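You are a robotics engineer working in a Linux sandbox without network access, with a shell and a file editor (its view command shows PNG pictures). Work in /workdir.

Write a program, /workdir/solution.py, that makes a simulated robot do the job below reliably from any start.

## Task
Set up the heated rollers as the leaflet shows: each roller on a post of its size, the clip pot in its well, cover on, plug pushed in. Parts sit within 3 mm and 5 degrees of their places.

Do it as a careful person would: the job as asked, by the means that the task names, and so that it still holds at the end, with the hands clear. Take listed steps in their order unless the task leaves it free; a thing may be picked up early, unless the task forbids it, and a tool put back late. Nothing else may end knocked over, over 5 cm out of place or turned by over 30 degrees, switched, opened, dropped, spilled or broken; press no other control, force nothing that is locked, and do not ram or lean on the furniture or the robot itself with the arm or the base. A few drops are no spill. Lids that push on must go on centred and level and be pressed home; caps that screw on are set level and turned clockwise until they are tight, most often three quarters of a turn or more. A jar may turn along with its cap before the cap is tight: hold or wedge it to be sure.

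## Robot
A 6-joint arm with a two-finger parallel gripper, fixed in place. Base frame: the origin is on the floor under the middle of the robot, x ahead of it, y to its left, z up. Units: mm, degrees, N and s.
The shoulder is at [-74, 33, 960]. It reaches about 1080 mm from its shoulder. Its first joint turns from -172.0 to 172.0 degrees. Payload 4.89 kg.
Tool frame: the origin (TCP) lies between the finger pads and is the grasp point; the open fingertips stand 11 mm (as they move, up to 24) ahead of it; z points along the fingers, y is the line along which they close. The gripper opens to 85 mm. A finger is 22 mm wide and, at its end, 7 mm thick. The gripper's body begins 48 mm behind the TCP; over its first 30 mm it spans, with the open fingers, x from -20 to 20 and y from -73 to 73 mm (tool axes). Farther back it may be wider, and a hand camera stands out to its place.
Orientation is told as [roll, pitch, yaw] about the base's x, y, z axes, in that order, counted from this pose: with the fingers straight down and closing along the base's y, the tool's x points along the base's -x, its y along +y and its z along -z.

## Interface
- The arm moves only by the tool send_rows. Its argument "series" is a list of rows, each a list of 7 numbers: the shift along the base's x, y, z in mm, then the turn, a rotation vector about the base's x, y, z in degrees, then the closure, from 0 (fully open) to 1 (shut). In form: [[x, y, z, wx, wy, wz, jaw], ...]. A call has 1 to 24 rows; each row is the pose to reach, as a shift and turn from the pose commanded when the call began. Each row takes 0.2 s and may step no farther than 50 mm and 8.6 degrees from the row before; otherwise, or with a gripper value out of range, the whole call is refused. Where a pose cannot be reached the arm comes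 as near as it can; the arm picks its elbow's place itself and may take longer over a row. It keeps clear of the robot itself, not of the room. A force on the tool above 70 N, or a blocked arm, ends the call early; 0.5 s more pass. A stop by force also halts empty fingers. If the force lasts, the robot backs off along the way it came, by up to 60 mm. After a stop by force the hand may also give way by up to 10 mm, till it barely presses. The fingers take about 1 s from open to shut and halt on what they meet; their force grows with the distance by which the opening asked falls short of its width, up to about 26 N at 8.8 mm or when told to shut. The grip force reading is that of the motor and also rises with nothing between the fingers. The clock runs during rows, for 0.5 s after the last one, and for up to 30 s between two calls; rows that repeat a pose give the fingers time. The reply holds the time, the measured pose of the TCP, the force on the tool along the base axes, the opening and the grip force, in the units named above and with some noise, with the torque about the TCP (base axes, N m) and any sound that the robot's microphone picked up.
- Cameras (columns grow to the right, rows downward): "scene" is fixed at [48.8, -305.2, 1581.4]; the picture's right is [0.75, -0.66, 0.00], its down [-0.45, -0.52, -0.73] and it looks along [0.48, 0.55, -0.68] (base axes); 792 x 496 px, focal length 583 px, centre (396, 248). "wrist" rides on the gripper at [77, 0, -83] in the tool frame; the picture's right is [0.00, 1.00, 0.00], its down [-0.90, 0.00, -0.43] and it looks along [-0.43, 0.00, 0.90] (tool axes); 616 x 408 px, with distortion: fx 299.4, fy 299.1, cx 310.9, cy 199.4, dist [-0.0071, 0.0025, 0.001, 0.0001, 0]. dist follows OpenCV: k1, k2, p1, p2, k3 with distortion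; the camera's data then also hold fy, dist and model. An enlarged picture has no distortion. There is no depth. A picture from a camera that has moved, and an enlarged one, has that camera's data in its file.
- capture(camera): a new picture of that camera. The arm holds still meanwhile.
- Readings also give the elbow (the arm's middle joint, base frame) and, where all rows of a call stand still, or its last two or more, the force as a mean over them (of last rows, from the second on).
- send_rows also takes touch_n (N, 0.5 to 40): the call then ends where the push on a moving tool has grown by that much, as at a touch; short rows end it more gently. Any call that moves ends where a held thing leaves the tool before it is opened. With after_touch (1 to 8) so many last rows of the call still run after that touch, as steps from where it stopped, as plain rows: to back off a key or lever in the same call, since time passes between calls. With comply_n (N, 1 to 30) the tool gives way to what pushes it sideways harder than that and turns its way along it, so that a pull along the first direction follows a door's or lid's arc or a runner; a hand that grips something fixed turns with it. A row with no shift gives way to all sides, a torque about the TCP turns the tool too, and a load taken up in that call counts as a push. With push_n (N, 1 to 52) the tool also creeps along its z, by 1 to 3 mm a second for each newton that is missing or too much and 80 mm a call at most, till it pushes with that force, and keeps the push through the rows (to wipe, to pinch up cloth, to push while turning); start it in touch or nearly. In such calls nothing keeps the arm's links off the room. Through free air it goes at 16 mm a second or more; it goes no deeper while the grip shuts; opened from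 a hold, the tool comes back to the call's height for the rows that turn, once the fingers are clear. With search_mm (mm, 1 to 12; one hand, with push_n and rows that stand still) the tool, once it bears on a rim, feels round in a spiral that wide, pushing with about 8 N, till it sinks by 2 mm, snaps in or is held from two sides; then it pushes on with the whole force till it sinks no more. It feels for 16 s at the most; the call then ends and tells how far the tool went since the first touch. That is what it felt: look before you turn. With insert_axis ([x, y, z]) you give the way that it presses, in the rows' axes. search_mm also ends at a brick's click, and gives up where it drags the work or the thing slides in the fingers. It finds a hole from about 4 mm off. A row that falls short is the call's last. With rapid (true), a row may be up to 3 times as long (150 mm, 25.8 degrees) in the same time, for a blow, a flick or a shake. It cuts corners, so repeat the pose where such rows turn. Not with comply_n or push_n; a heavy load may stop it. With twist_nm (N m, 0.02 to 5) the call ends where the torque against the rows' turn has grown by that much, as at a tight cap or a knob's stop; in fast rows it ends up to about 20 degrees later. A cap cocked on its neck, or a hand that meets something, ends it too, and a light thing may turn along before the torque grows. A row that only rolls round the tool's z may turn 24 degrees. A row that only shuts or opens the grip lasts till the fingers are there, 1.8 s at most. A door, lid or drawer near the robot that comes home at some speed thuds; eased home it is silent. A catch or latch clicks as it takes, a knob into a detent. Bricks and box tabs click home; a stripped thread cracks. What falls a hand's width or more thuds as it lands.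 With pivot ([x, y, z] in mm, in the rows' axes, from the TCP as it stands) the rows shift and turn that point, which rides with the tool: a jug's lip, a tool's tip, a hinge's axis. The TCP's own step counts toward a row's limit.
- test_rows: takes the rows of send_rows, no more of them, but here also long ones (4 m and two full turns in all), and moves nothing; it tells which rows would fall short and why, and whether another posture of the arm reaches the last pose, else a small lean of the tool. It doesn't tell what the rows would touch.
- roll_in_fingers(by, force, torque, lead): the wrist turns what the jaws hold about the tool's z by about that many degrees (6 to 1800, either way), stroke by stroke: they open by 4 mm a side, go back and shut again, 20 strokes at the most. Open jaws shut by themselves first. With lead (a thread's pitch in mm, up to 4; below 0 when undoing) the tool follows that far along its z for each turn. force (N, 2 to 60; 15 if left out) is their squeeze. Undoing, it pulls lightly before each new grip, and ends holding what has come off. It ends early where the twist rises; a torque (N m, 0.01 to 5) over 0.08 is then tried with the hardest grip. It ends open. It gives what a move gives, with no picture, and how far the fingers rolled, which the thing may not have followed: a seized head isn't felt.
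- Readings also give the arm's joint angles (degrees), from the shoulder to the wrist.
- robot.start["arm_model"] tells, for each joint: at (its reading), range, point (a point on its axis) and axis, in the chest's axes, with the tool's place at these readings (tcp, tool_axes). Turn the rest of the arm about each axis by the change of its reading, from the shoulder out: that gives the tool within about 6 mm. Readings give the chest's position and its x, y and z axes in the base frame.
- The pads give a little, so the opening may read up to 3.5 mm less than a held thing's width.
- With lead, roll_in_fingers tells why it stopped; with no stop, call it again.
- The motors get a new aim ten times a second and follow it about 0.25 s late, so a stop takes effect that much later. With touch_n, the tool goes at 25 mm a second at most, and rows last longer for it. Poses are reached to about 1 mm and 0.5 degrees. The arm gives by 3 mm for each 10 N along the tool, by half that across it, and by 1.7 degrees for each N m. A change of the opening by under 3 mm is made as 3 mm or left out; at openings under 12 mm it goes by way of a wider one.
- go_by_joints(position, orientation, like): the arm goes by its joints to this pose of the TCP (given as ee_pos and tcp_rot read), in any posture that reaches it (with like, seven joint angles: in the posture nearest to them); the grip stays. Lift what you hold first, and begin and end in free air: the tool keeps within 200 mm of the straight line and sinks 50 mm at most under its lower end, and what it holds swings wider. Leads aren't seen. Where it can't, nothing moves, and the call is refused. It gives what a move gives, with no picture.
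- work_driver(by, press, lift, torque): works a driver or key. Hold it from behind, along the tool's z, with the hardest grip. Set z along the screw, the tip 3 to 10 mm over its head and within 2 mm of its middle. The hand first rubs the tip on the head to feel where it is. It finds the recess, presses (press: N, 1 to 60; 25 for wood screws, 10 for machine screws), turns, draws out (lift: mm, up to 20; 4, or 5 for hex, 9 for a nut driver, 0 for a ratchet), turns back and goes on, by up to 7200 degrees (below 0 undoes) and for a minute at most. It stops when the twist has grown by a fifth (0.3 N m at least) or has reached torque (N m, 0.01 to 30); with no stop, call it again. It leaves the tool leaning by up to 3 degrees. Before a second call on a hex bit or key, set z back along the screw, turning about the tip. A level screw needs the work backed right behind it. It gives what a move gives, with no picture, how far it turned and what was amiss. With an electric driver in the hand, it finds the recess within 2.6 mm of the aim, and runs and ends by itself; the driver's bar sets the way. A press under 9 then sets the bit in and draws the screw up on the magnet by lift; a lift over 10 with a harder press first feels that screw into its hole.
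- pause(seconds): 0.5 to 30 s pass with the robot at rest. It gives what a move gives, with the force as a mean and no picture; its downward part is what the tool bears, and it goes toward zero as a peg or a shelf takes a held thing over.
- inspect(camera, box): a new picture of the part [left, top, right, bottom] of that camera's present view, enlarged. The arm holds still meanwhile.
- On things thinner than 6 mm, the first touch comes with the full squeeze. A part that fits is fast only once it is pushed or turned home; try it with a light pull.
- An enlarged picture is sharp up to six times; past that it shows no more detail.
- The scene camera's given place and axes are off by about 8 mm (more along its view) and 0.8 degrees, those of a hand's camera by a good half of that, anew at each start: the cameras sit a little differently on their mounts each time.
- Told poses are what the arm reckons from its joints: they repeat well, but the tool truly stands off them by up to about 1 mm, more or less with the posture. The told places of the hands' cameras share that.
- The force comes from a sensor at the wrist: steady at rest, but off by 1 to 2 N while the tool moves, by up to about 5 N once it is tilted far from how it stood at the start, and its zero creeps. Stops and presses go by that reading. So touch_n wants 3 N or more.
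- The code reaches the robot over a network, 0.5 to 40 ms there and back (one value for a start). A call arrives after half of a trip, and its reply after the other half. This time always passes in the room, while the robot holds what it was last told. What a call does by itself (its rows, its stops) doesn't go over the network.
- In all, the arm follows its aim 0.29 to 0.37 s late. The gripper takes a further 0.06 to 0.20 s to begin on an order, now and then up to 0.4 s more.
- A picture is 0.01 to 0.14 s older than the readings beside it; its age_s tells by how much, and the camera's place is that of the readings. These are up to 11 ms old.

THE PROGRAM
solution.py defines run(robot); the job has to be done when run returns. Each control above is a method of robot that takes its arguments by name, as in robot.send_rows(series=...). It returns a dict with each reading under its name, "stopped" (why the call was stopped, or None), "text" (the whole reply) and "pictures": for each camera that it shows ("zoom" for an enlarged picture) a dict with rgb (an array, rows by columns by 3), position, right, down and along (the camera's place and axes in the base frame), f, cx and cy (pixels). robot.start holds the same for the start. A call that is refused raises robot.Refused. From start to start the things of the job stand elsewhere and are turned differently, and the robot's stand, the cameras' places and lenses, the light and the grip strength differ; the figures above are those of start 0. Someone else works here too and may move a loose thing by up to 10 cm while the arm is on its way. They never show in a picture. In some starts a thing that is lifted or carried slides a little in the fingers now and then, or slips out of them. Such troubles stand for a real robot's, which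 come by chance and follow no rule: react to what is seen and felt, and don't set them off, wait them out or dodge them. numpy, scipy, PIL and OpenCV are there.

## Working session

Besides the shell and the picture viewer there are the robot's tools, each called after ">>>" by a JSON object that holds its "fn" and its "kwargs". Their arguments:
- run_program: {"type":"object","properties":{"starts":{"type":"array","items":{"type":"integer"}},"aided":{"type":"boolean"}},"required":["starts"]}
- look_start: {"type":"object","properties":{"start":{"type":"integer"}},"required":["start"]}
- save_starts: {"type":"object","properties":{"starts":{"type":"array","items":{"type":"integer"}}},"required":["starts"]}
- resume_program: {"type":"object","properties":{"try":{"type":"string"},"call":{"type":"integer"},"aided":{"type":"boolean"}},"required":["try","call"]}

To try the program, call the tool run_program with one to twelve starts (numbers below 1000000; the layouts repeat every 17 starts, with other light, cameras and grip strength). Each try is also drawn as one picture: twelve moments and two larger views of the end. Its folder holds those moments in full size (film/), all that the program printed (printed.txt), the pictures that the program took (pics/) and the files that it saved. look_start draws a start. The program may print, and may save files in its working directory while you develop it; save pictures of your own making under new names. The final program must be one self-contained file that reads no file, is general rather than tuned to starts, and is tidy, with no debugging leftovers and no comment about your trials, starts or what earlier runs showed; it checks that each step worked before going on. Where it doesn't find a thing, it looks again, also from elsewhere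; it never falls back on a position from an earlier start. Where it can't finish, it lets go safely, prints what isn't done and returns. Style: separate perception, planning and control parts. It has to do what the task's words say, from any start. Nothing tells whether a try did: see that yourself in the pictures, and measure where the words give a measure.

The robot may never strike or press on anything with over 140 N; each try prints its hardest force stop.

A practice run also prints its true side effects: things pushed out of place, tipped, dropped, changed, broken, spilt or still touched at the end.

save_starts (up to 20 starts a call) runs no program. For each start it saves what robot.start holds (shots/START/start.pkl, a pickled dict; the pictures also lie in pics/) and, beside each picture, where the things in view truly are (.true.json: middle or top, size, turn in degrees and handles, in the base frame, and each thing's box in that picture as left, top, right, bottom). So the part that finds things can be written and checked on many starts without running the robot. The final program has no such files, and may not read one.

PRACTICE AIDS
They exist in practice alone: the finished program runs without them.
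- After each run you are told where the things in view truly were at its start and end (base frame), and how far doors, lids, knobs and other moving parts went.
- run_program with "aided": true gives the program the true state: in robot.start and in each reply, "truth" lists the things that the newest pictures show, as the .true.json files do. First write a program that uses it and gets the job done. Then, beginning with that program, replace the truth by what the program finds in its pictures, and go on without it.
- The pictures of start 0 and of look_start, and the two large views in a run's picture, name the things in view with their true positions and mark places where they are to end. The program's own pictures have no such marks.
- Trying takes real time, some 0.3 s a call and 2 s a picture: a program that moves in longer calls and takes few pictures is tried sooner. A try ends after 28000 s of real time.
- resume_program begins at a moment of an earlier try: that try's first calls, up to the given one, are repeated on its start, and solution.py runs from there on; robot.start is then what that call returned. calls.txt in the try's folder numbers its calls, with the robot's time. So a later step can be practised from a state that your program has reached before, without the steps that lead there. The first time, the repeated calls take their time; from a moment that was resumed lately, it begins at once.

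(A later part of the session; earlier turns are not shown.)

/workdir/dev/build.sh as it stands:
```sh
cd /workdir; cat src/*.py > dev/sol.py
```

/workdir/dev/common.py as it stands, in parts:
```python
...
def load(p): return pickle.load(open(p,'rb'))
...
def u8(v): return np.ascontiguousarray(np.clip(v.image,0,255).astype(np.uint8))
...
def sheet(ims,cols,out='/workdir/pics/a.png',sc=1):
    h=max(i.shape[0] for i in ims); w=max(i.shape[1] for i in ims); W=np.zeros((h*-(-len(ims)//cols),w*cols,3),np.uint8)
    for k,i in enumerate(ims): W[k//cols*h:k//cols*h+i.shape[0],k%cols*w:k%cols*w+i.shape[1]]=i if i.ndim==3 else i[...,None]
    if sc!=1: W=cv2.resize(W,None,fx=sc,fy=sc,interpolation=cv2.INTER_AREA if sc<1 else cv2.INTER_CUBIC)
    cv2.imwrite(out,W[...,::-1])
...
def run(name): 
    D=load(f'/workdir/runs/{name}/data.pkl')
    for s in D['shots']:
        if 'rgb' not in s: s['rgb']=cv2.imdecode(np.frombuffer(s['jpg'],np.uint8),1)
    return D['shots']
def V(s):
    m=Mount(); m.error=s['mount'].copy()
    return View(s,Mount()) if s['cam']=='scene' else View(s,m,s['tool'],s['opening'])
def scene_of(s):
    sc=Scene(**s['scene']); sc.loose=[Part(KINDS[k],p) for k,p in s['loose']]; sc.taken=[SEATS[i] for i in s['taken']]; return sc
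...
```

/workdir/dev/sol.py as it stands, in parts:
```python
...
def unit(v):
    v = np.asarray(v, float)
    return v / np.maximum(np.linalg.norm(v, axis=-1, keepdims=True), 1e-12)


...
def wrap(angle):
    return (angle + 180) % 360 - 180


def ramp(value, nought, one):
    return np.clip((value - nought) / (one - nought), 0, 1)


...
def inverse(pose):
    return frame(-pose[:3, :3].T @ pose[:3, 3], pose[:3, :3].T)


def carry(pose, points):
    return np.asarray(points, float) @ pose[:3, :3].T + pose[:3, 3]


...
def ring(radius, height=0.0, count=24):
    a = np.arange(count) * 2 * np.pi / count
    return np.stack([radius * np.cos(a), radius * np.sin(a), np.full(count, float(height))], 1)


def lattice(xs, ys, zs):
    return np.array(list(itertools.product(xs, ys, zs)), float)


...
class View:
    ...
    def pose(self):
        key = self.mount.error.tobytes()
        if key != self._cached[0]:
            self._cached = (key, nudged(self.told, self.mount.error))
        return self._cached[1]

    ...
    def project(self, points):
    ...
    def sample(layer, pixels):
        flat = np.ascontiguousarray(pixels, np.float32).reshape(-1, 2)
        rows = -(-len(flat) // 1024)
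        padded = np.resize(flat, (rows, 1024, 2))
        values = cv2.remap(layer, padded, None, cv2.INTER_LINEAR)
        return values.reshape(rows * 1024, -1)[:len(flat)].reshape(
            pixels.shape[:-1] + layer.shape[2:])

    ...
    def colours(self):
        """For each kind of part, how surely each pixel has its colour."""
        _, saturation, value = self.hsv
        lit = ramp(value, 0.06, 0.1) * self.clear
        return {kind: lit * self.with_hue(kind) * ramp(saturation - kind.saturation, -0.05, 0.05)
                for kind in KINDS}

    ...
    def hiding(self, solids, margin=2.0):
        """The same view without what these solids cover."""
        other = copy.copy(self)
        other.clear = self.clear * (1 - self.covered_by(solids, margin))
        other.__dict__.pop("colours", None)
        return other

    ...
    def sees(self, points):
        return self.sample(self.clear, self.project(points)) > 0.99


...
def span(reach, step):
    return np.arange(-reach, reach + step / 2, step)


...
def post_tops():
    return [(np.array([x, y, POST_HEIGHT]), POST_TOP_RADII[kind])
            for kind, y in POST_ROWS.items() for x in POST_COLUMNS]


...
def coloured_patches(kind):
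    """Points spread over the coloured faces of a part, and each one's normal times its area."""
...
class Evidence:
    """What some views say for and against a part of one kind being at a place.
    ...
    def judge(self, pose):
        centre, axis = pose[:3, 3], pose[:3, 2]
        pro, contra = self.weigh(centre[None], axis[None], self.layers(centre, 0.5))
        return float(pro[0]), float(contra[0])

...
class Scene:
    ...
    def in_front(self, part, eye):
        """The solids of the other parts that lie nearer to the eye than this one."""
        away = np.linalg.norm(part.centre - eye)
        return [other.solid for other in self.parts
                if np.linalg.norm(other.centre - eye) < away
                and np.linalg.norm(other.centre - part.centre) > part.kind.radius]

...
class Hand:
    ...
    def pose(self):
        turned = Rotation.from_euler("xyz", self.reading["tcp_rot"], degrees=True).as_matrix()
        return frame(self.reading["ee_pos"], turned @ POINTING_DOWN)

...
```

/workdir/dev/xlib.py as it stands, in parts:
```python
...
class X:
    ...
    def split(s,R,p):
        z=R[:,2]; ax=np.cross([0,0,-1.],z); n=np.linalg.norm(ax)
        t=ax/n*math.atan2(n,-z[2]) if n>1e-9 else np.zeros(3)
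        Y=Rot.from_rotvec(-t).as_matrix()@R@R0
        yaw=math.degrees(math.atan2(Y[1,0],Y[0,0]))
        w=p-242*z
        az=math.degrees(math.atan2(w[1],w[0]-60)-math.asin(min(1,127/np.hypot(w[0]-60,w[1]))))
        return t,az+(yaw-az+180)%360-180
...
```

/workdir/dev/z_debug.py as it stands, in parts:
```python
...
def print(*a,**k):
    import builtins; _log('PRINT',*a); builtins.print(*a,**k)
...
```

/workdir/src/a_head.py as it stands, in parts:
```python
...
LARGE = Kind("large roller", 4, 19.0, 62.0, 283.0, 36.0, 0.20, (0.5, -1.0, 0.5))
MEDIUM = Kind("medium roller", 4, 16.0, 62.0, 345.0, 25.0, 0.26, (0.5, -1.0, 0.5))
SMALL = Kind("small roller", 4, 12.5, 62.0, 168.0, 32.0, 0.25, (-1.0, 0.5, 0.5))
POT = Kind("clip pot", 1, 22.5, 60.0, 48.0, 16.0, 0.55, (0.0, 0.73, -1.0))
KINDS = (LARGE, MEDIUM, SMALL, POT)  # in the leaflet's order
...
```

```bash
cd /workdir && tail -22 runs/015_start177/log.txt | cut -c1-200; sed -n 80,135p runs/012_start175/log.txt | cut -c1-170; cat src/c3_parts.py
```

```text
 415.4    nudge [-2.5  0.  -3. ] F [ 8.7 -0.5 21.3] [216.1 -27.6  33.3] [  0.9  -6.2 -57. ]
 416.7    nudge [-2.5  0.  -2.8] F [ 8.3  2.  24.3] [216.4 -30.1  31.4] [  0.8  -6.3 -56.9]
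 418.0    nudge [ 4.6 -2.  13.7] F [1.1 0.5 4.3] [216.8 -29.9  31.8] [  0.4  -7.3 -56.8]
 419.1    before [-5.   0.  -1.1] 7.5
 424.4 #3 gauge_hold
 424.4    fit held [-1.8  0.4 -1.6] [-0.   3.3  0. ] share 1.00
 427.2    send 13 {'touch_n': 4.0} stopped in row 11: the force on the tool changed by as much  F [ 1.9 -0.2  0.5] [236.2 -40.   31.9] 
 428.5    nudge [-0. -0. -2.] F [1.8 1.4 3.1] [236.2 -40.4  31.7] [ -4.9  -0.3 -57.1]
 429.6    gauged [-3.8  0.4 -1. ] 4.2
 431.9    send 2 {'touch_n': 6.0}  F [ 0.4  0.5 -0.8] [183.9  29.8  46.6] 
 435.4    nudge [0. 0. 0.] F [ 0.7  0.2 -0.8] [183.5  29.7  47.2] [ -4.3  -0.2 -57.1]
 437.0    send 6 {'touch_n': 7.0} stopped in row 6: the force on the tool changed by as much a F [ 0.6 -0.8 -0.4] [178.3  29.3  47.2] 
 443.1    send 2 {'push_n': 8.0, 'search_mm': 4.0, 'insert_axis': [0.001482278579591681, 0.9999989014245021, 0.0]} stopped in row 2: it sank and bears again, or is held from t F [ 0.9 -6.5 -0.3] [167.
 444.4    nudge [ 0.   1.5 -0.1] F [ 1.8 -3.7 -1.2] [167.  30.  46.] [ -1.1   0.1 -57.3]
 445.6    nudge [ 0.2  1.5 -0.3] F [ 0.7 -5.6 -1.7] [166.9  30.   46.1] [ -1.    0.1 -57.3]
 446.9     ['heard: snap']
 446.9    nudge [ 0.   1.5 -0.4] F [ 0.2 -6.   0.1] [164.9  30.   46.5] [ -1.    0.1 -57.3]
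 446.9    release, off [0.6 0.4 0.7] [-0.2 -3.2  0.6]
 456.1 #4 look_at_inlet
 456.1    fit track_heater [-0.2 -0.   0. ] [0.  0.  0.4] share 0.73
 456.1    fit plug_is_in [-0.3 -0.6 -0. ] [0.  0.  1.1] share 0.98
 456.1 real 166 cpu 4
 158.8 #33 sight_part
 158.8    verdict no small roller [-227.7  -62.1   39. ]
 158.8 PRINT Looking again: things about the part were moved.
 162.4 #34 review_heater
 162.4    fit track_heater [-0.  -0.4  0. ] [ 0.  0. -0.] share 0.84
 164.9 #35 survey
 167.6 #36 survey
 172.2 #37 survey
 172.2    verdict no small roller [-348.2  -54.1   39. ]
 172.2    verdict no small roller [-282.2  104.9   33.4]
 176.5 #38 survey
 179.2 #39 survey
 183.7 #40 survey
 183.7    verdict no small roller [-409.6  137.2   39. ]
 183.7    verdict no small roller [-277.3  100.9   39. ]
 188.6 #41 survey
 191.4 #42 survey
 195.9 #43 survey
 199.1 #44 survey
 201.8 #45 survey
 206.4 #46 survey
 206.4    verdict no small roller [-228.1  -62.8   39. ]
 206.4    verdict no small roller [-347.6  -55.1   39. ]
 211.2 #47 survey
 214.0 #48 survey
 218.9 #49 survey
 218.9    verdict no small roller [-278.5  101.9   39. ]
 218.9    verdict no small roller [-409.1  140.4   39. ]
 224.7 #50 survey
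 227.4 #51 survey
 232.0 #52 survey
 235.1 #53 survey
 237.8 #54 survey
 242.3 #55 survey
 242.3 survey: taken 3 missing [0, 0, 1, 0] mat [-315.    50.2    0. ] leaf [-62.5 215.6   0. ] H [554.5 160.4 740.1] -90.02 mount [ 3.2  3.5  0.3  0.   0.  -0.1]
 242.3       large roller [-280.8  -54.1   39. ] 0 0.63 1611 err[0.5 0.2 0.1] ttilt 0
 242.3       medium roller [-411.  -239.5   31. ] 0 0.70 362 err[0.1 0.5 0.1] ttilt 0
 242.3       medium roller [-213.5   12.3   39. ] 0 0.68 1545 err[ 0.8 -0.1  0.1] ttilt 0
 242.3       medium roller [-214.8   77.    39. ] 0 0.57 1476 err[-0.4  1.1  0.1] ttilt 0
 242.3       medium roller [-348.5   12.1   39. ] 0 0.68 1553 err[0.7 0.9 0.1] ttilt 0
 242.3       clip pot [-330.9  150.3   38. ] 0 0.61 549 err[0.9 0.3 0.1] ttilt 0
 242.3       small roller [-228.7  -62.5   39. ] 0 0.57 863 err[-0.9  0.1  0.1] ttilt 0
 242.3       small roller [-348.3  -55.4   39. ] 0 0.63 1484 err[-0.7  0.6  0.1] ttilt 0
 242.3       small roller [-282.6  105.    33. ] 4 0.59 203 err[ 4.6  5.9 -5.9] ttilt 0
 246.1 #56 sight_part
 246.1    sighted [0.1 1.1 0. ] 0.67 err[0.5 1.3 0.1] ttilt 0
 246.1 TAKE large roller [-281.9  -54.1   39. ] home [-112.8   46.3   89. ] slant 0 tilt 0 cost 0.8
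 251.3    send 16 {'touch_n': 6.0}  F [-0.5  0.2  0.5] [-282.   -53.6   65.6] 
 254.5    took 38.1
 256.4 #57 line_up
 256.4    fit held [0.  0.4 0.5] [-0.  0.  0.] share 0.70
 256.4    fit track_heater [-0.3 -0.2  0. ] [ 0.   0.  -0.1] share 0.70
 260.8    send 13 {'touch_n': 7.0}  F [-0.3  0.2  2.9] [-113.1   47.   116. ] 
 260.8    release, off [-0.7  0.   0.5] [-0.2  0.2  0. ]
 263.2 #58 confirm_part
 263.2    fit confirm_part [-0.3 -0.1 -0.7] [0.1 0.6 0. ] share 0.68


def part_outline(kind, view, pose):
    """The edges of a roller or the pot that this view can see."""
    eye, radius, half = carry(inverse(pose), view.eye), kind.radius, kind.length / 2
    tint, blue = np.array(kind.tint), Z
    rim_rise = -tint if kind is POT else -blue
    spokes = ring(1.0, 0.0, 32)
    around = np.cross(Z, spokes)
    facing = spokes @ eye - radius
    near = facing > 0.12 * np.linalg.norm(eye)
    pieces = []

    def arc(keep, height, outward, rise, inset=0.0):
        pieces.append(Outline.of(spokes * (radius - inset) + Z * height, around, outward,
                                 rise).only(keep))

    for end in (1, -1):
        if end * eye[2] > half:
            arc(facing < 0, end * (half - 0.8), spokes, rim_rise)
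        else:
            arc(near, end * (half - 0.8), end * Z, rim_rise)
        if kind is POT:
            arc(near, LABEL[end > 0], end * Z, -blue)
        else:
            arc(near, end * (half - RING_WIDTH), end * Z, BRIGHTER)
    if kind is not POT and eye[2] - half > 0.25 * np.linalg.norm(eye):
        arc(slice(None), half, spokes, BRIGHTER, RING_WIDTH)
    away = math.hypot(*eye[:2])
    if away > 1.5 * radius:
        spans = ((-half + 3, LABEL[0] - 2), (LABEL[1] + 2, half - 3)) if kind is POT else (
            (-half + 7, -3), (3, half - 7))
        for side, (low, high) in itertools.product((1, -1), spans):
            out = turn(Z * side * math.degrees(math.acos(radius / away))) @ (eye * (1, 1, 0)) / away
            foot = out * (radius - 0.3)
            pieces.append(Outline.line(foot + Z * low, foot + Z * high, out, -tint, 5))
    return Outline.join(pieces)


@cache
def coloured_patches(kind):
    """Points spread over the coloured faces of a part, and each one's normal times its area."""
    radius, half = kind.radius, kind.length / 2
    if kind is POT:
        spans, faces, disc = ((-half, LABEL[0], 1), (LABEL[1], half, 3)), (1, -1), radius
    else:
        spans, faces, disc = ((RING_WIDTH - half, half - RING_WIDTH, 5),), (1,), radius - RING_WIDTH
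    points, areas = [], []
    for low, high, count in spans:
        for row in range(count):
            spokes = ring(1.0, 0.0, 12) @ turn(Z * 15 * row)
            points.append(spokes * radius + Z * (low + (row + 0.5) * (high - low) / count))
            areas.append(spokes * 2 * np.pi * radius / 12 * (high - low) / count)
    for end in faces:
        face = np.concatenate([ring(0.35 * disc, end * half, 3), ring(0.8 * disc, end * half, 9)])
        points.append(face)
        areas.append(np.tile(Z * end * np.pi * disc ** 2 / len(face), (len(face), 1)))
    return np.concatenate(points), np.concatenate(areas)


class Evidence:
    """What some views say for and against a part of one kind being at a place.

    Its colour speaks for it, the bare room against it; other parts and the fingers may hide it.
    """

    def __init__(self, kind, views, others=()):
        self.kind, self.views = kind, views
        self.unknown = [np.maximum(1 - view.clear, sum(
            view.colours[other] for other in KINDS if other is not kind)) for view in views]
        for part in others:
            self.set_aside(part)

    def set_aside(self, part):
        self.unknown = [np.maximum(unknown, view.covered_by([part.solid], 1.0))
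                        for view, unknown in zip(self.views, self.unknown)]

    def layers(self, near, blur):
        """For each view, how far each pixel speaks for and against; blurred by so many mm."""
        layers = []
        for view, unknown in zip(self.views, self.unknown):
            colour, counts = view.colours[self.kind], np.clip(1 - unknown, 0, 1)
            bare = (1 - colour) * (1 - view.glare(self.kind))
            layer = np.dstack([colour * counts, bare * counts]).astype(np.float32)
            sigma = float(np.clip(blur * view.scale(near), 0.5, 12))
            layers.append(cv2.GaussianBlur(layer, (0, 0), sigma))
        return layers

    def weigh(self, centres, axes, layers):
        """For each pose, the area (mm²) that speaks for it and the area that speaks against."""
        points, areas = coloured_patches(self.kind)
        glancing = 0.3 * np.linalg.norm(areas, axis=1)  # seen so flat, a face may lose its colour
        side = unit(np.cross(axes, (0.6, 0.79, 0.1)))
        rotations = np.stack([side, np.cross(axes, side), axes], 1)
        points, areas = points @ rotations + centres[:, None], areas @ rotations
        pro, contra = np.zeros((2, len(centres)))
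        for view, layer in zip(self.views, layers):
            shown = (areas * unit(view.eye - centres)[:, None]).sum(2)
            votes = view.sample(layer, view.project(points))
            pro += (votes[..., 0] * np.maximum(shown, 0)).sum(1)
            contra += (votes[..., 1] * np.maximum(shown - glancing, 0)).sum(1)
        return pro, contra

    def judge(self, pose):
        centre, axis = pose[:3, 3], pose[:3, 2]
        pro, contra = self.weigh(centre[None], axis[None], self.layers(centre, 0.5))
        return float(pro[0]), float(contra[0])

    def match(self, near, spread, floor=-np.inf, axis=None, sway=0.25):
        """The pose about this place that the colours speak for most."""
        random = np.random.default_rng(0)
        axes = unit(random.normal(size=(240, 3))) if axis is None else np.tile(axis, (40, 1))
        if axis is None:
            axes[:60, 2] = 0
            axes = unit(axes * np.where(axes[:, 2:] < 0, -1, 1))
        centres = np.tile(near, (len(axes), 1))
        for blur, rounds in ((3.0, 6), (1.2, 8)):
            layers = self.layers(near, blur)
            for _ in range(rounds):
                copies = max(2, 240 // len(axes))
                fresh = np.repeat(np.arange(copies) > 0, len(axes))[:, None]
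                centres, axes = np.tile(centres, (copies, 1)), np.tile(axes, (copies, 1))
                centres = centres + fresh * random.normal(size=centres.shape) * spread
                axes = unit(axes + fresh * random.normal(size=axes.shape) * sway)
                centres[:, 2] = np.maximum(centres[:, 2], floor + depth_below(self.kind, axes))
                pro, contra = self.weigh(centres, axes, layers)
                order = np.argsort(1.3 * contra - pro)[:max(8, len(axes) // 8)]
                centres, axes = centres[order], axes[order]
                spread, sway = spread * 0.8, sway * 0.82
        return axis_frame(centres[0], axes[0])

    def likely_places(self, points):
        """How much of the colour lies about each point in the views that see it."""
        total, count = np.zeros(len(points)), np.zeros(len(points))
        for view, unknown in zip(self.views, self.unknown):
            colour = (view.colours[self.kind] * np.clip(1 - unknown, 0, 1)).astype(np.float32)
            blur = 0.5 * self.kind.radius * view.focal[0] / np.linalg.norm(
                points - view.eye, axis=1).min().clip(250)
            pixels = view.project(points)
            seen = view.sample(view.clear, pixels)
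            total += seen * np.log(view.sample(cv2.GaussianBlur(colour, (0, 0), blur), pixels) + 0.03)
            count += seen
        return np.where(count > 1.5, np.exp(total / np.maximum(count, 1)), 0)


def depth_below(kind, axes):
    """How far a part with this axis reaches down from its middle."""
    upright = np.abs(axes[..., 2]).clip(0, 1)
    return kind.length / 2 * upright + kind.radius * np.sqrt(1 - upright ** 2)


def fit_part(kind, views, pose, leeway=(4, 4, 4, 8, 8, 0), reaches=(3, 2, 1.5)):
    pose, share = fit_outline(views, partial(part_outline, kind), pose, leeway, reaches)
    return Part(kind, pose, share)


def label_vote(view, pose):
    """Above zero if the pot's label reads upright: its tall line lies just below its middle."""
    eye = carry(inverse(pose), view.eye)
    spokes = ring(1.0, 0.0, 280)
    spokes = spokes[spokes @ unit(eye) > 0.45]
    if len(spokes) == 0:
        return 0.0
    rows = np.linspace(-10, 10, 41)
    points = carry(pose, POT.radius * spokes + (rows + np.mean(LABEL))[:, None, None] * Z)
    light = view.sample(view.image, view.project(points))[..., 1]
    ink = np.clip(0.92 - light / np.maximum(np.percentile(light, 85, axis=0), 1), 0, 0.5)
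    ink *= view.sees(points).all(0)
    return float(-5 * ink.sum(1) @ (np.sign(rows) * (np.abs(rows) < 3.4)))


def top_vote(kind, views, pose):
    """Above zero if the part is the way round that the pose says.

    A roller's top is coloured, or in a glare as bright as its rim; its bottom has a dark hole.
    """
    if kind is POT:
        return sum(label_vote(view, pose) for view in views) + 400 * pose[2, 2]
    vote, disc = 0.0, kind.radius - RING_WIDTH
    for view, end in itertools.product(views, (1, -1)):
        height = end * kind.length / 2
        face = carry(pose, np.concatenate([ring(share * disc, height, 6) for share in (0.25, 0.55)]))
        shown = end * pose[:3, 2] @ unit(view.eye - face[0]) - 0.2
        pixels = view.project(face)
        counts = view.sample(view.clear - sum(
            view.colours[other] for other in KINDS if other is not kind), pixels).clip(0, 1)
        rim = view.sample(view.hsv[2], view.project(carry(pose, ring(disc + 2, height, 12))))
        bright = ramp(view.sample(view.hsv[2], pixels) / (np.median(rim) + 0.01), 0.8, 0.95)
        like_top = np.maximum(view.sample(view.colours[kind], pixels), 0.7 * bright)
        vote += end * max(shown, 0) * np.mean((2 * like_top - 1) * counts) * 700
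    return vote


def resolve_part(kind, views, pose, leeway=(4, 4, 4, 8, 8, 0)):
    """Fits a part, and turns it end for end if its top proves to be at the other end."""
    part = fit_part(kind, views, pose, leeway)
    vote = top_vote(kind, views, part.pose)
    if vote < 0:
        shift = sum(LABEL) if kind is POT else 0.0
        part = fit_part(kind, views, nudged(part.pose, (0, 0, shift, 180, 0, 0)), leeway)
    return replace(part, top_evidence=abs(vote))


def part_near(evidence, place, floor):
    """The part of the evidence's kind about this place, or None. Standing is tried first."""
    def mark_of(part):
        pro, contra = evidence.judge(part.pose)
        good = pro > 2 * contra and pro > 250 and part.score > 0.35
        return part.score * math.sqrt(pro - contra) if good else 0.0

    resolve = partial(resolve_part, evidence.kind, evidence.views)
    parts = [resolve(evidence.match(place, 8.0, floor, Z, 0.0))]
    marks = [1.1 * mark_of(parts[0])]
    if not (marks[0] and parts[0].tilt < 3 and parts[0].score > 0.62):
        free = evidence.match(place, 8.0, floor)
        for pose in (free, evidence.match(free[:3, 3], 4.0, floor, -free[:3, 2], 0.2)):
            parts.append(resolve(pose))
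            marks.append(mark_of(parts[-1]))
    return parts[np.argmax(marks)] if max(marks) else None


def find_parts(kind, views, count, known, zone, floor):
    """Up to so many parts of the kind about the points of the zone, besides the known parts."""
    evidence = Evidence(kind, views, [part for part in known if part.kind is kind])
    found, open_places = [], np.ones(len(zone), bool)
    likely = evidence.likely_places(zone)
    for _ in range(count + 5):
        for part in (*known, *found):
            open_places &= part.solid.distance(zone) > 4
        best = np.argmax(likely * open_places)
        if len(found) == count or likely[best] * open_places[best] < 0.14:
            break
        open_places &= np.linalg.norm(zone - zone[best], axis=1) > 24
        part = part_near(evidence, zone[best], floor)
        if part and all(other.solid.distance(part.centre) > 4 for other in (*known, *found)):
            found.append(part)
            evidence.set_aside(part)
            likely = evidence.likely_places(zone)
    return found


def follow_part(view, part):
    """The part after the small slide and turn on its support that this view shows."""
    leeway = (5, 5, 0, 0, 0, 0 if part.tilt < 1 else 6)
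    pose, share = fit_outline([view], partial(part_outline, part.kind), part.pose, leeway,
                              (10, 5, 2.5, 1.5), frame(part.centre))
    return replace(part, pose=pose, score=share)


def verdict_on(part, views, others):
    """True if the views show the part where it is said to be, False if not, None if hidden."""
    alike = [other for other in others if other.kind is part.kind
             and np.linalg.norm(other.centre - part.centre) > part.kind.radius]
    pro, contra = Evidence(part.kind, views, alike).judge(part.pose)
    return None if max(pro, contra) < 120 else pro > 2 * contra


def is_gone(part, view):
    """Whether a view from above shows neither the colour nor the outline of a standing part."""
    points = carry(part.pose, np.concatenate([
        ring(share * part.kind.radius, part.kind.length / 2, 8) for share in (0.25, 0.5)]))
    if not view.sees(points).all():
        return False
    colour = view.sample(view.colours[part.kind], view.project(points)).mean()
    return colour < 0.2 and fit_part(part.kind, [view], part.pose, (1, 1, 1, 1, 1, 0)).score < 0.35


def stray_colour(view, place, solids):
    """The area (mm²) in the parts' colours about this place that the solids do not explain."""
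    about = view.covered_by([Cylinder(frame(place), 60.0, 50.0)], 0.0)
    stray = (sum(view.colours.values()) > 0.7) & (about > view.covered_by(solids, 5.0))
    return cv2.erode(stray.astype(np.uint8), np.ones((5, 5))).sum() / view.scale(place) ** 2
```

```bash
cd /workdir/dev && cat > t8.py <<'E'
from common import *
S=run('012_start175'); ims=[]
for i in (33,35,37):
    v=V(S[i]); ims+= [u8(v),np.uint8(255*v.colours[SMALL])]
    sc=scene_of(S[33])
    for q in sc.loose:
        if q.kind is SMALL:
            pts,ar=coloured_patches(SMALL); P=carry(q.pose,pts); n=unit(ar)@q.pose[:3,:3].T
            ok=((n*unit(v.eye-P)).sum(1)>0.3)&v.sees(P); px=v.project(P[ok])
            if ok.sum()>3: print(i,carry(inverse(sc.heater),q.centre),ok.sum(),*[np.percentile(v.sample(l,px),(10,50,90)) for l in v.hsv],Evidence(SMALL,[v]).judge(q.pose))
sheet(ims,2)
E
python3 t8.py
```

```text
33 [-228.17  -63.1    39.  ] 14 [ 91.52 125.63 138.65] [0.22 0.23 0.3 ] [0.13 0.18 0.29] (127.93921900106697, 138.56732222216874)
33 [-348.64  -54.55   39.  ] 12 [156.29 161.51 164.07] [0.44 0.53 0.56] [0.41 0.44 0.49] (214.32105541396743, 2.8862493514737024)
35 [-228.17  -63.1    39.  ] 14 [ 85.03 133.71 157.05] [0.15 0.26 0.41] [0.37 0.53 0.68] (113.30572355347861, 77.138972666253)
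35 [-348.64  -54.55   39.  ] 24 [ 75.08 124.96 154.23] [0.18 0.23 0.45] [0.28 0.41 0.51] (114.22172126112915, 116.06334760414768)
35 [-282.16  104.62   33.42] 32 [ 49.49 119.26 149.47] [0.2  0.25 0.38] [0.15 0.23 0.43] (394.8783386474695, 242.4546522663649)
37 [-228.17  -63.1    39.  ] 12 [ 97.28 147.3  159.67] [0.15 0.32 0.45] [0.48 0.52 0.66] (127.79035954045072, 62.35552280131314)
37 [-348.64  -54.55   39.  ] 12 [132.44 142.56 162.89] [0.21 0.3  0.52] [0.47 0.5  0.56] (148.27303371424432, 53.992666801279725)
37 [-282.16  104.62   33.42] 21 [ 58.33 115.37 146.7 ] [0.21 0.23 0.31] [0.16 0.21 0.43] (174.3394644182518, 154.366170155172)
```

View /workdir/pics/a.png

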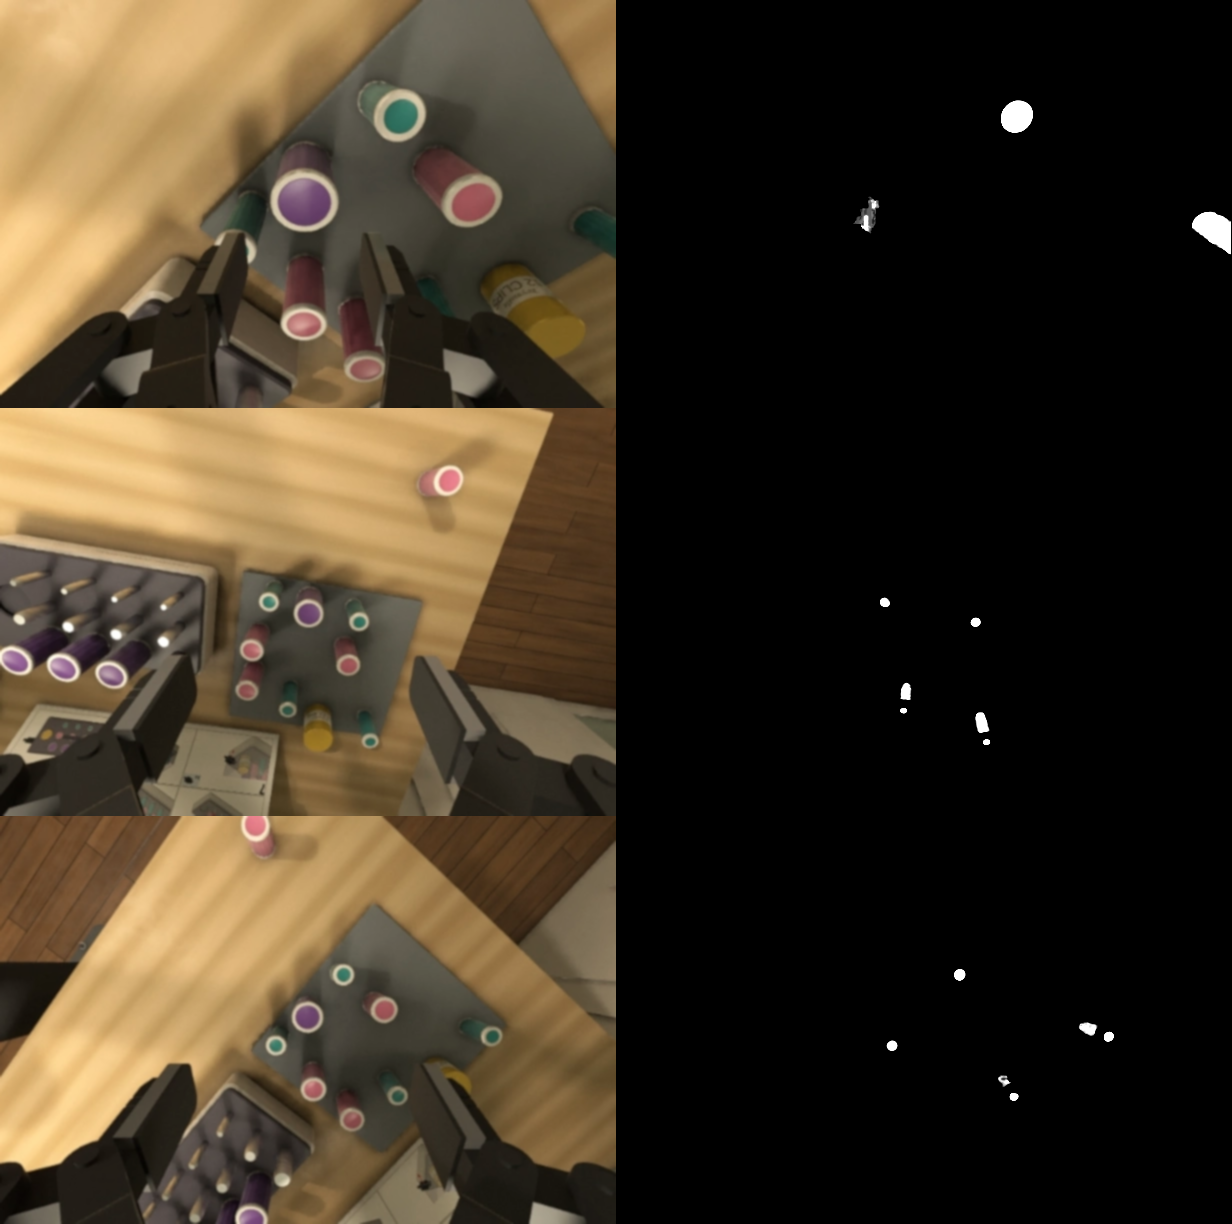

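```bash
cd /workdir/dev && cat > t9.py <<'E'
from common import *
import os
rows=[]
for f in sorted(glob.glob('/workdir/runs/01[12]_start*/data.pkl')):
    name=f.split('/')[-2]; S=run(name)
    k=[i for i,s in enumerate(S) if s['tag'] in('sight_part','examine')][0]; sc=scene_of(S[k])
    vs=[]
    for s in S[:k]:
        if s['cam']=='wrist': s['mount']=S[k]['mount']; vs.append(V(s))
    def samp(P,n=None,hide=None):
        out=[]
        for v in vs:
            w=v if hide is None else v.hiding(hide(v))
            ok=w.sees(P)
            if n is not None: ok&=(n*unit(v.eye-P)).sum(1)>0.4
            if ok.any(): out.append(v.sample(v.image,v.project(P[ok])))
        return np.concatenate(out) if out else np.zeros((0,3))
    allp=lambda v:[q.solid for q in sc.parts]
    mat=samp(carry(sc.mat,lattice(span(120,15),span(120,15),(8,))),None,allp)
    wall=samp(carry(sc.heater,lattice(span(120,10),(-78,),(15,25,35))),-sc.heater[:3,1],allp)
    posts=samp(carry(sc.heater,[t for t,r in post_tops() if r>5]))
    deck=samp(carry(sc.heater,lattice(span(120,15),(-66,),(58,))))
    ring_=np.concatenate([samp(carry(q.pose,ring(q.kind.radius-2,31,12))) for q in sc.loose if q.tilt<1 and q.kind is LARGE])
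    rat=lambda a:np.median(a[:,[0,2]]/np.maximum(a[:,1:2],1),axis=0)
    sides={}
    for kd in KINDS:
        pts,ar=coloured_patches(kd)
        sides[kd.name]=np.concatenate([samp(carry(q.pose,pts),unit(ar)@q.pose[:3,:3].T,lambda v:sc.in_front(q,v.eye)) for q in sc.loose if q.kind is kd])
    wood=samp(carry(sc.heater,lattice(span(150,15),(-130,-170),(0,))),None,allp)
    print(name,'mat',rat(mat),np.median(mat[:,1]).round(),'wall',rat(wall),'posts',rat(posts),'ring',rat(ring_),'deck',rat(deck),'wood',rat(wood))
    rows.append(dict(name=name,mat=mat,wall=wall,posts=posts,ring=ring_,deck=deck,wood=wood,sides=sides))
pickle.dump(rows,open('col.pkl','wb'))
E
python3 t9.py
```

```text
011_start0 mat [0.95 0.99] 89.0 wall [nan nan] posts [0.98 0.92] ring [1.02 1.01] deck [1.02 1.03] wood [1.13 0.74]
011_start14 mat [0.97 0.96] 77.0 wall [nan nan] posts [0.99 0.91] ring [1.03 0.98] deck [1.03 1.01] wood [1.15 0.72]
011_start2 mat [1.01 0.92] 58.0 wall [nan nan] posts [1.03 0.9 ] ring [1.08 0.95] deck [1.1  0.99] wood [1.19 0.71]
011_start4 mat [0.97 0.97] 72.0 wall [nan nan] posts [0.99 0.93] ring [1.03 0.99] deck [1.04 1.03] wood [1.15 0.74]
011_start7 mat [0.97 1.  ] 79.0 wall [nan nan] posts [1.   0.94] ring [1.04 1.01] deck [1.06 1.06] wood [1.16 0.76]
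011_start8 mat [0.91 0.96] 60.0 wall [nan nan] posts [0.94 0.93] ring [1.   0.99] deck [0.99 1.06] wood [1.1  0.74]
012_start171 mat [0.99 0.94] 65.0 wall [nan nan] posts [1.01 0.91] ring [1.06 0.96] deck [1.08 1.03] wood [1.19 0.74]
012_start173 mat [0.98 0.97] 80.0 wall [nan nan] posts [0.99 0.91] ring [1.04 0.98] deck [1.05 1.01] wood [1.17 0.72]
012_start175 mat [1.04 0.84] 59.0 wall [1.18 0.76] posts [1.04 0.84] ring [1.09 0.89] deck [1.11 0.94] wood [1.22 0.67]
012_start176 mat [0.98 0.93] 62.0 wall [nan nan] posts [0.99 0.9 ] ring [1.04 0.95] deck [1.04 1.03] wood [1.16 0.72]
012_start177 mat [1.   0.95] 101.0 wall [nan nan] posts [1.02 0.91] ring [1.04 0.99] deck [1.09 1.02] wood [1.13 0.75]
012_start179 mat [1.01 0.88] 68.0 wall [nan nan] posts [1.02 0.88] ring [1.07 0.93] deck [1.08 0.99] wood [1.16 0.71]
012_start180 mat [1.01 1.01] 72.0 wall [nan nan] posts [1.03 0.95] ring [1.07 1.02] deck [1.11 1.07] wood [1.22 0.75]
012_start181 mat [0.97 0.99] 61.0 wall [nan nan] posts [0.99 0.94] ring [1.04 0.99] deck [1.05 1.06] wood [1.16 0.74]
012_start182 mat [1.01 0.96] 70.0 wall [nan nan] posts [1.02 0.91] ring [1.07 0.97] deck [1.09 1.04] wood [1.18 0.74]
012_start183 mat [1.03 0.92] 66.0 wall [nan nan] posts [1.04 0.88] ring [1.08 0.94] deck [1.1  0.98] wood [1.22 0.69]
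012_start185 mat [1.01 0.94] 83.0 wall [nan nan] posts [1.02 0.9 ] ring [1.07 0.96] deck [1.09 1.01] wood [1.2  0.72]
012_start186 mat [1.04 0.92] 77.0 wall [nan nan] posts [1.05 0.88] ring [1.09 0.95] deck [1.13 0.99] wood [1.23 0.71]
numpy/_core/fromnumeric.py:3860: RuntimeWarning: Mean of empty slice.
  return _methods._mean(a, axis=axis, dtype=dtype,
numpy/_core/_methods.py:136: RuntimeWarning: invalid value encountered in divide
  ret = um.true_divide(
```

```bash
cd /workdir/dev && cat > t10.py <<'E'
from common import *
R=pickle.load(open('col.pkl','rb'))
def hsv(a): return cv2.cvtColor((a[None]/255).astype(np.float32),cv2.COLOR_RGB2HSV)[0].T
def m(a,hue,rg,sat):
    h,s,v=hsv(a); return (ramp(np.abs(wrap(h-hue)),rg+4,rg-4)*ramp(s-sat,-.05,.05)*ramp(v,.06,.1)).mean()
rat=lambda a:np.median(a[:,[0,2]]/np.maximum(a[:,1:2],1),axis=0)
for ref,tgt in ((None,None),('deck',(1.07,1.03)),('deck',(1.04,1.06)),('mat',(0.99,0.96)),('mat',(0.97,1.0))):
    print(ref,tgt)
    for kd,alts in ((LARGE,[]),(MEDIUM,[]),(SMALL,[(160,40,.22),(155,45,.2)]),(POT,[])):
      for par in [(kd.hue,kd.hue_range,kd.saturation)]+alts:
        rec=[];fp=[]
        for r in R:
            g=np.ones(3)
            if ref: g[[0,2]]=np.array(tgt)/rat(r[ref])
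            rec.append(m(r['sides'][kd.name]*g,*par)); fp.append([m(r[k]*g,*par) for k in('mat','wood','deck','ring','posts')])
        print('  ',kd.name,par,'recall',np.percentile(rec,(0,10,50)),'175:',round(rec[8],2),'fp max',np.max(fp,0))
E
python3 t10.py 2>&1 | grep -v Warn; sed -n 260,380p ../src/c1_view.py | grep -n "def \|class "; cat ../src/c2_heater.py | sed -n 1,123p
```

```text
None None
   large roller (283.0, 36.0, 0.2) recall [0.6  0.85 0.94] 175: 0.6 fp max [0. 0. 0. 0. 0.]
   medium roller (345.0, 25.0, 0.26) recall [0.89 0.91 0.95] 175: 0.9 fp max [0. 0. 0. 0. 0.]
   small roller (168.0, 32.0, 0.25) recall [0.52 0.69 0.78] 175: 0.52 fp max [0.01 0.   0.   0.   0.  ]
   small roller (160, 40, 0.22) recall [0.61 0.77 0.86] 175: 0.61 fp max [0.01 0.   0.   0.   0.  ]
   small roller (155, 45, 0.2) recall [0.67 0.82 0.9 ] 175: 0.67 fp max [0.01 0.   0.   0.   0.  ]
   clip pot (48.0, 16.0, 0.55) recall [0.86 0.89 0.97] 175: 1.0 fp max [0. 0. 0. 0. 0.]
deck (1.07, 1.03)
   large roller (283.0, 36.0, 0.2) recall [0.86 0.89 0.94] 175: 0.9 fp max [0. 0. 0. 0. 0.]
   medium roller (345.0, 25.0, 0.26) recall [0.92 0.94 0.95] 175: 0.96 fp max [0. 0. 0. 0. 0.]
   small roller (168.0, 32.0, 0.25) recall [0.62 0.69 0.8 ] 175: 0.62 fp max [0.01 0.   0.   0.   0.  ]
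   small roller (160, 40, 0.22) recall [0.68 0.77 0.86] 175: 0.68 fp max [0.01 0.   0.   0.   0.  ]
   small roller (155, 45, 0.2) recall [0.73 0.83 0.89] 175: 0.73 fp max [0.02 0.   0.   0.   0.  ]
   clip pot (48.0, 16.0, 0.55) recall [0.9  0.92 0.97] 175: 0.99 fp max [0. 0. 0. 0. 0.]
deck (1.04, 1.06)
   large roller (283.0, 36.0, 0.2) recall [0.88 0.92 0.96] 175: 0.92 fp max [0. 0. 0. 0. 0.]
   medium roller (345.0, 25.0, 0.26) recall [0.9  0.9  0.92] 175: 0.93 fp max [0. 0. 0. 0. 0.]
   small roller (168.0, 32.0, 0.25) recall [0.67 0.76 0.85] 175: 0.67 fp max [0.01 0.   0.   0.   0.  ]
   small roller (160, 40, 0.22) recall [0.73 0.83 0.9 ] 175: 0.73 fp max [0.02 0.   0.   0.   0.  ]
   small roller (155, 45, 0.2) recall [0.77 0.88 0.92] 175: 0.77 fp max [0.02 0.   0.   0.   0.  ]
   clip pot (48.0, 16.0, 0.55) recall [0.86 0.88 0.95] 175: 0.98 fp max [0. 0. 0. 0. 0.]
mat (0.99, 0.96)
   large roller (283.0, 36.0, 0.2) recall [0.9  0.91 0.95] 175: 0.94 fp max [0. 0. 0. 0. 0.]
   medium roller (345.0, 25.0, 0.26) recall [0.93 0.93 0.95] 175: 0.94 fp max [0. 0. 0. 0. 0.]
   small roller (168.0, 32.0, 0.25) recall [0.65 0.69 0.8 ] 175: 0.65 fp max [0.01 0.   0.   0.   0.  ]
   small roller (160, 40, 0.22) recall [0.71 0.77 0.86] 175: 0.71 fp max [0.02 0.   0.   0.   0.  ]
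   small roller (155, 45, 0.2) recall [0.75 0.82 0.89] 175: 0.75 fp max [0.02 0.   0.   0.   0.  ]
   clip pot (48.0, 16.0, 0.55) recall [0.9  0.92 0.96] 175: 0.98 fp max [0. 0. 0. 0. 0.]
mat (0.97, 1.0)
   large roller (283.0, 36.0, 0.2) recall [0.94 0.95 0.97] 175: 0.96 fp max [0. 0. 0. 0. 0.]
   medium roller (345.0, 25.0, 0.26) recall [0.9  0.91 0.93] 175: 0.91 fp max [0. 0. 0. 0. 0.]
   small roller (168.0, 32.0, 0.25) recall [0.69 0.74 0.83] 175: 0.69 fp max [0.01 0.   0.   0.   0.  ]
   small roller (160, 40, 0.22) recall [0.75 0.82 0.89] 175: 0.75 fp max [0.02 0.   0.   0.   0.  ]
   small roller (155, 45, 0.2) recall [0.79 0.86 0.92] 175: 0.79 fp max [0.02 0.   0.   0.   0.  ]
   clip pot (48.0, 16.0, 0.55) recall [0.86 0.88 0.94] 175: 0.95 fp max [0. 0. 0. 0. 0.]
4:def fit_outline(views, outline_of, pose, leeway, reaches, pivot=None):
23:        def errors(change):
34:class Plan:
37:    def __init__(self, centre, half, step):
42:    def draw(self, view, layer, height):
47:    def slopes(self, view, layer, height, full):
55:    def gather(self, layer, offsets, weights):
68:    def along_outline(self, slopes, outline):
71:    def best(self, score_at, yaws, height, count=1, apart=60.0):
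88:def contrast_across(views, layer_of, outline, poses, offset, full):
104:def poses_about(pose, xs, ys, yaws):
111:def span(reach, step):
115:def warmth(view):
120:def lightness(view):


def post_tops():
    return [(np.array([x, y, POST_HEIGHT]), POST_TOP_RADII[kind])
            for kind, y in POST_ROWS.items() for x in POST_COLUMNS]


def deck_outline(spacing=8.0):
    return Outline.rectangle(Z * DECK_EDGE_HEIGHT, DECK_HALF, 12, BRIGHTER, spacing)


def heater_outline(view, pose):
    """The dark deck, down to the ledge on the sides that face the camera, and the post tops."""
    deck = deck_outline()
    facing = ((carry(inverse(pose), view.eye) - deck.points) * deck.outward).sum(1) > 0
    deck.points[facing, 2] = LEDGE_HEIGHT
    return Outline.join([deck] + [Outline.circle(centre, radius, -BRIGHTER, 12)
                                  for centre, radius in post_tops()])


def inlet_outline():
    end_face = frame(INLET, np.stack([Y, Z, X], 1))
    return Outline.rectangle(np.zeros(3), INLET_HALF, 1.5, BRIGHTER, 1.5).moved(end_face)


def fit_heater(view, heater, taken, covered, leeway=(3, 3, 0, 0, 0, 1.5), reaches=(9, 4, 2, 1.5)):
    """Fits the heater with parts in the taken seats. Under the cover its deck is left out."""
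    hidden = view.covered_by([Part(s.kind, heater @ frame(s.place)).solid for s in taken], 3.0)
    pieces = [Outline.circle(seat.place + Z * seat.kind.length / 2, seat.kind.radius - RING_WIDTH,
                             BRIGHTER, 12) for seat in taken if seat.kind is not POT]
    if unit(carry(inverse(heater), view.eye) - INLET)[0] > 0.3:
        pieces.append(inlet_outline())

    def outline_of(view, pose):
        bare = heater_outline(view, pose)
        shown = view.sample(hidden, view.project(carry(pose, bare.points))) == 0
        return Outline.join([bare.only(shown & (not covered)), *pieces])

    return fit_outline([view], outline_of, heater, leeway, reaches)


def finger_outline(view, pose):
    """The pads of the fully open fingers, in the tool's frame."""
    lines = []
    for side in (1, -1):
        lines += [Outline.line((-8, 43.1 * side, 10.9), (4, 43.1 * side, 10.9), Z, BRIGHTER, 12),
                  Outline.line((-12, 43.1 * side, 6), (-12, 43.1 * side, -14), -X, BRIGHTER, 8),
                  Outline.line((11, 44.1 * side, 8), (11, 44.1 * side, -23), -side * Y,
                               -BRIGHTER, 8),
                  Outline.line((11, 49.2 * side, 1), (11, 49.2 * side, -23), side * Y,
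                               -BRIGHTER, 8)]
    return Outline.join(lines)


def search_heater(view, centre, half, yaws, step, count=1):
    """Likely poses of the heater: a dark deck with bright posts on it."""
    plan, light = Plan(centre, half, step), lightness(view)
    edge = plan.slopes(view, light, centre[2] + DECK_EDGE_HEIGHT, 0.4)
    tops = plan.draw(view, light, centre[2] + POST_HEIGHT - 4)[0]
    tops = cv2.GaussianBlur(tops, (0, 0), 3 / step) - cv2.GaussianBlur(tops, (0, 0), 14 / step)
    tops = np.tanh(tops / 0.2)[..., None]
    deck = deck_outline(20.0)
    posts = np.array([place for place, _ in post_tops()])

    def score_at(pose):
        return (0.65 * plan.along_outline(edge, deck.moved(pose))
                + 0.35 * plan.gather(tops, carry(pose, posts), np.ones((len(posts), 1))))

    return plan.best(score_at, yaws, centre[2], count)


def find_heater(view, centre, half, yaws, taken=(), covered=False, rise=0.0):
    """The heater about this place in a close view, or None; it may stand higher by the rise."""
    fits = [fit_heater(view, pose, taken, covered, (10, 10, rise, 0, 0, 5), (5, 3, 2))
            for pose, _ in search_heater(view, centre, half, yaws, 4.0, 3)]
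    pose, share = max(fits, key=lambda fit: fit[1])
    return pose if share > 0.45 else None


def fingers_in_camera(views):
    """Where the TCP lies in the camera's own frame, told by the open fingers; or None."""
    found = []
    for view in views:
        bare = view.unmasked()
        pose, share = fit_outline([bare], finger_outline, view.tool, (4, 4, 6, 0.4, 0.4, 0.4),
                                  (9, 6, 3, 2, 1.5))
        if share > 0.6:
            found.append(carry(inverse(view.pose), pose[:3, 3]))
    return np.median(found, 0) if found else None


def calibrate(views, guesses):
    """Finds the heater's pose and the hand camera's mount together, from several sides.

    The guesses are the heater's poses as each view alone shows it. The views leave open how
    far along the tool the camera sits; the fingers tell that.
    """
    mount, first = views[0].mount, views[0]
    leeway = np.array([50, 50, 50, 20, 6, 6, 6, 1, 1, 1])
    start, step = guesses[0], np.concatenate([np.zeros(4), mount.error])
    tcp = None

    def apply(values):
        mount.error = values[4:]
        return nudged(start, (*values[:3], 0, 0, values[3]))

    def errors(change):
        pose = apply(step + change)
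        known = (step + change) / leeway
        if tcp is not None:
            known[2] = 30 * carry(inverse(first.tool) @ first.pose, tcp)[2]
        return np.concatenate([*(e.errors(pose) for e in edges), known])

    for stage, reach in enumerate((2.0, 3.0, 2.0, 2.0, 1.5)):
        if stage == 3:
            tcp = fingers_in_camera(views)
        edges = [find_edges(view, heater_outline(view, guess), guess, reach)
                 for view, guess in zip(views, guesses)]
        for spread in (5.0, 1.0, 0.3):
            step = step + solve_robustly(errors, len(step), spread)
        guesses = [apply(step)] * len(views)
    hits = sum((np.abs(e.errors(guesses[0])) < 0.8).sum() for e in edges)
    return guesses[0], hits / max(sum(e.sought for e in edges), 1)
```

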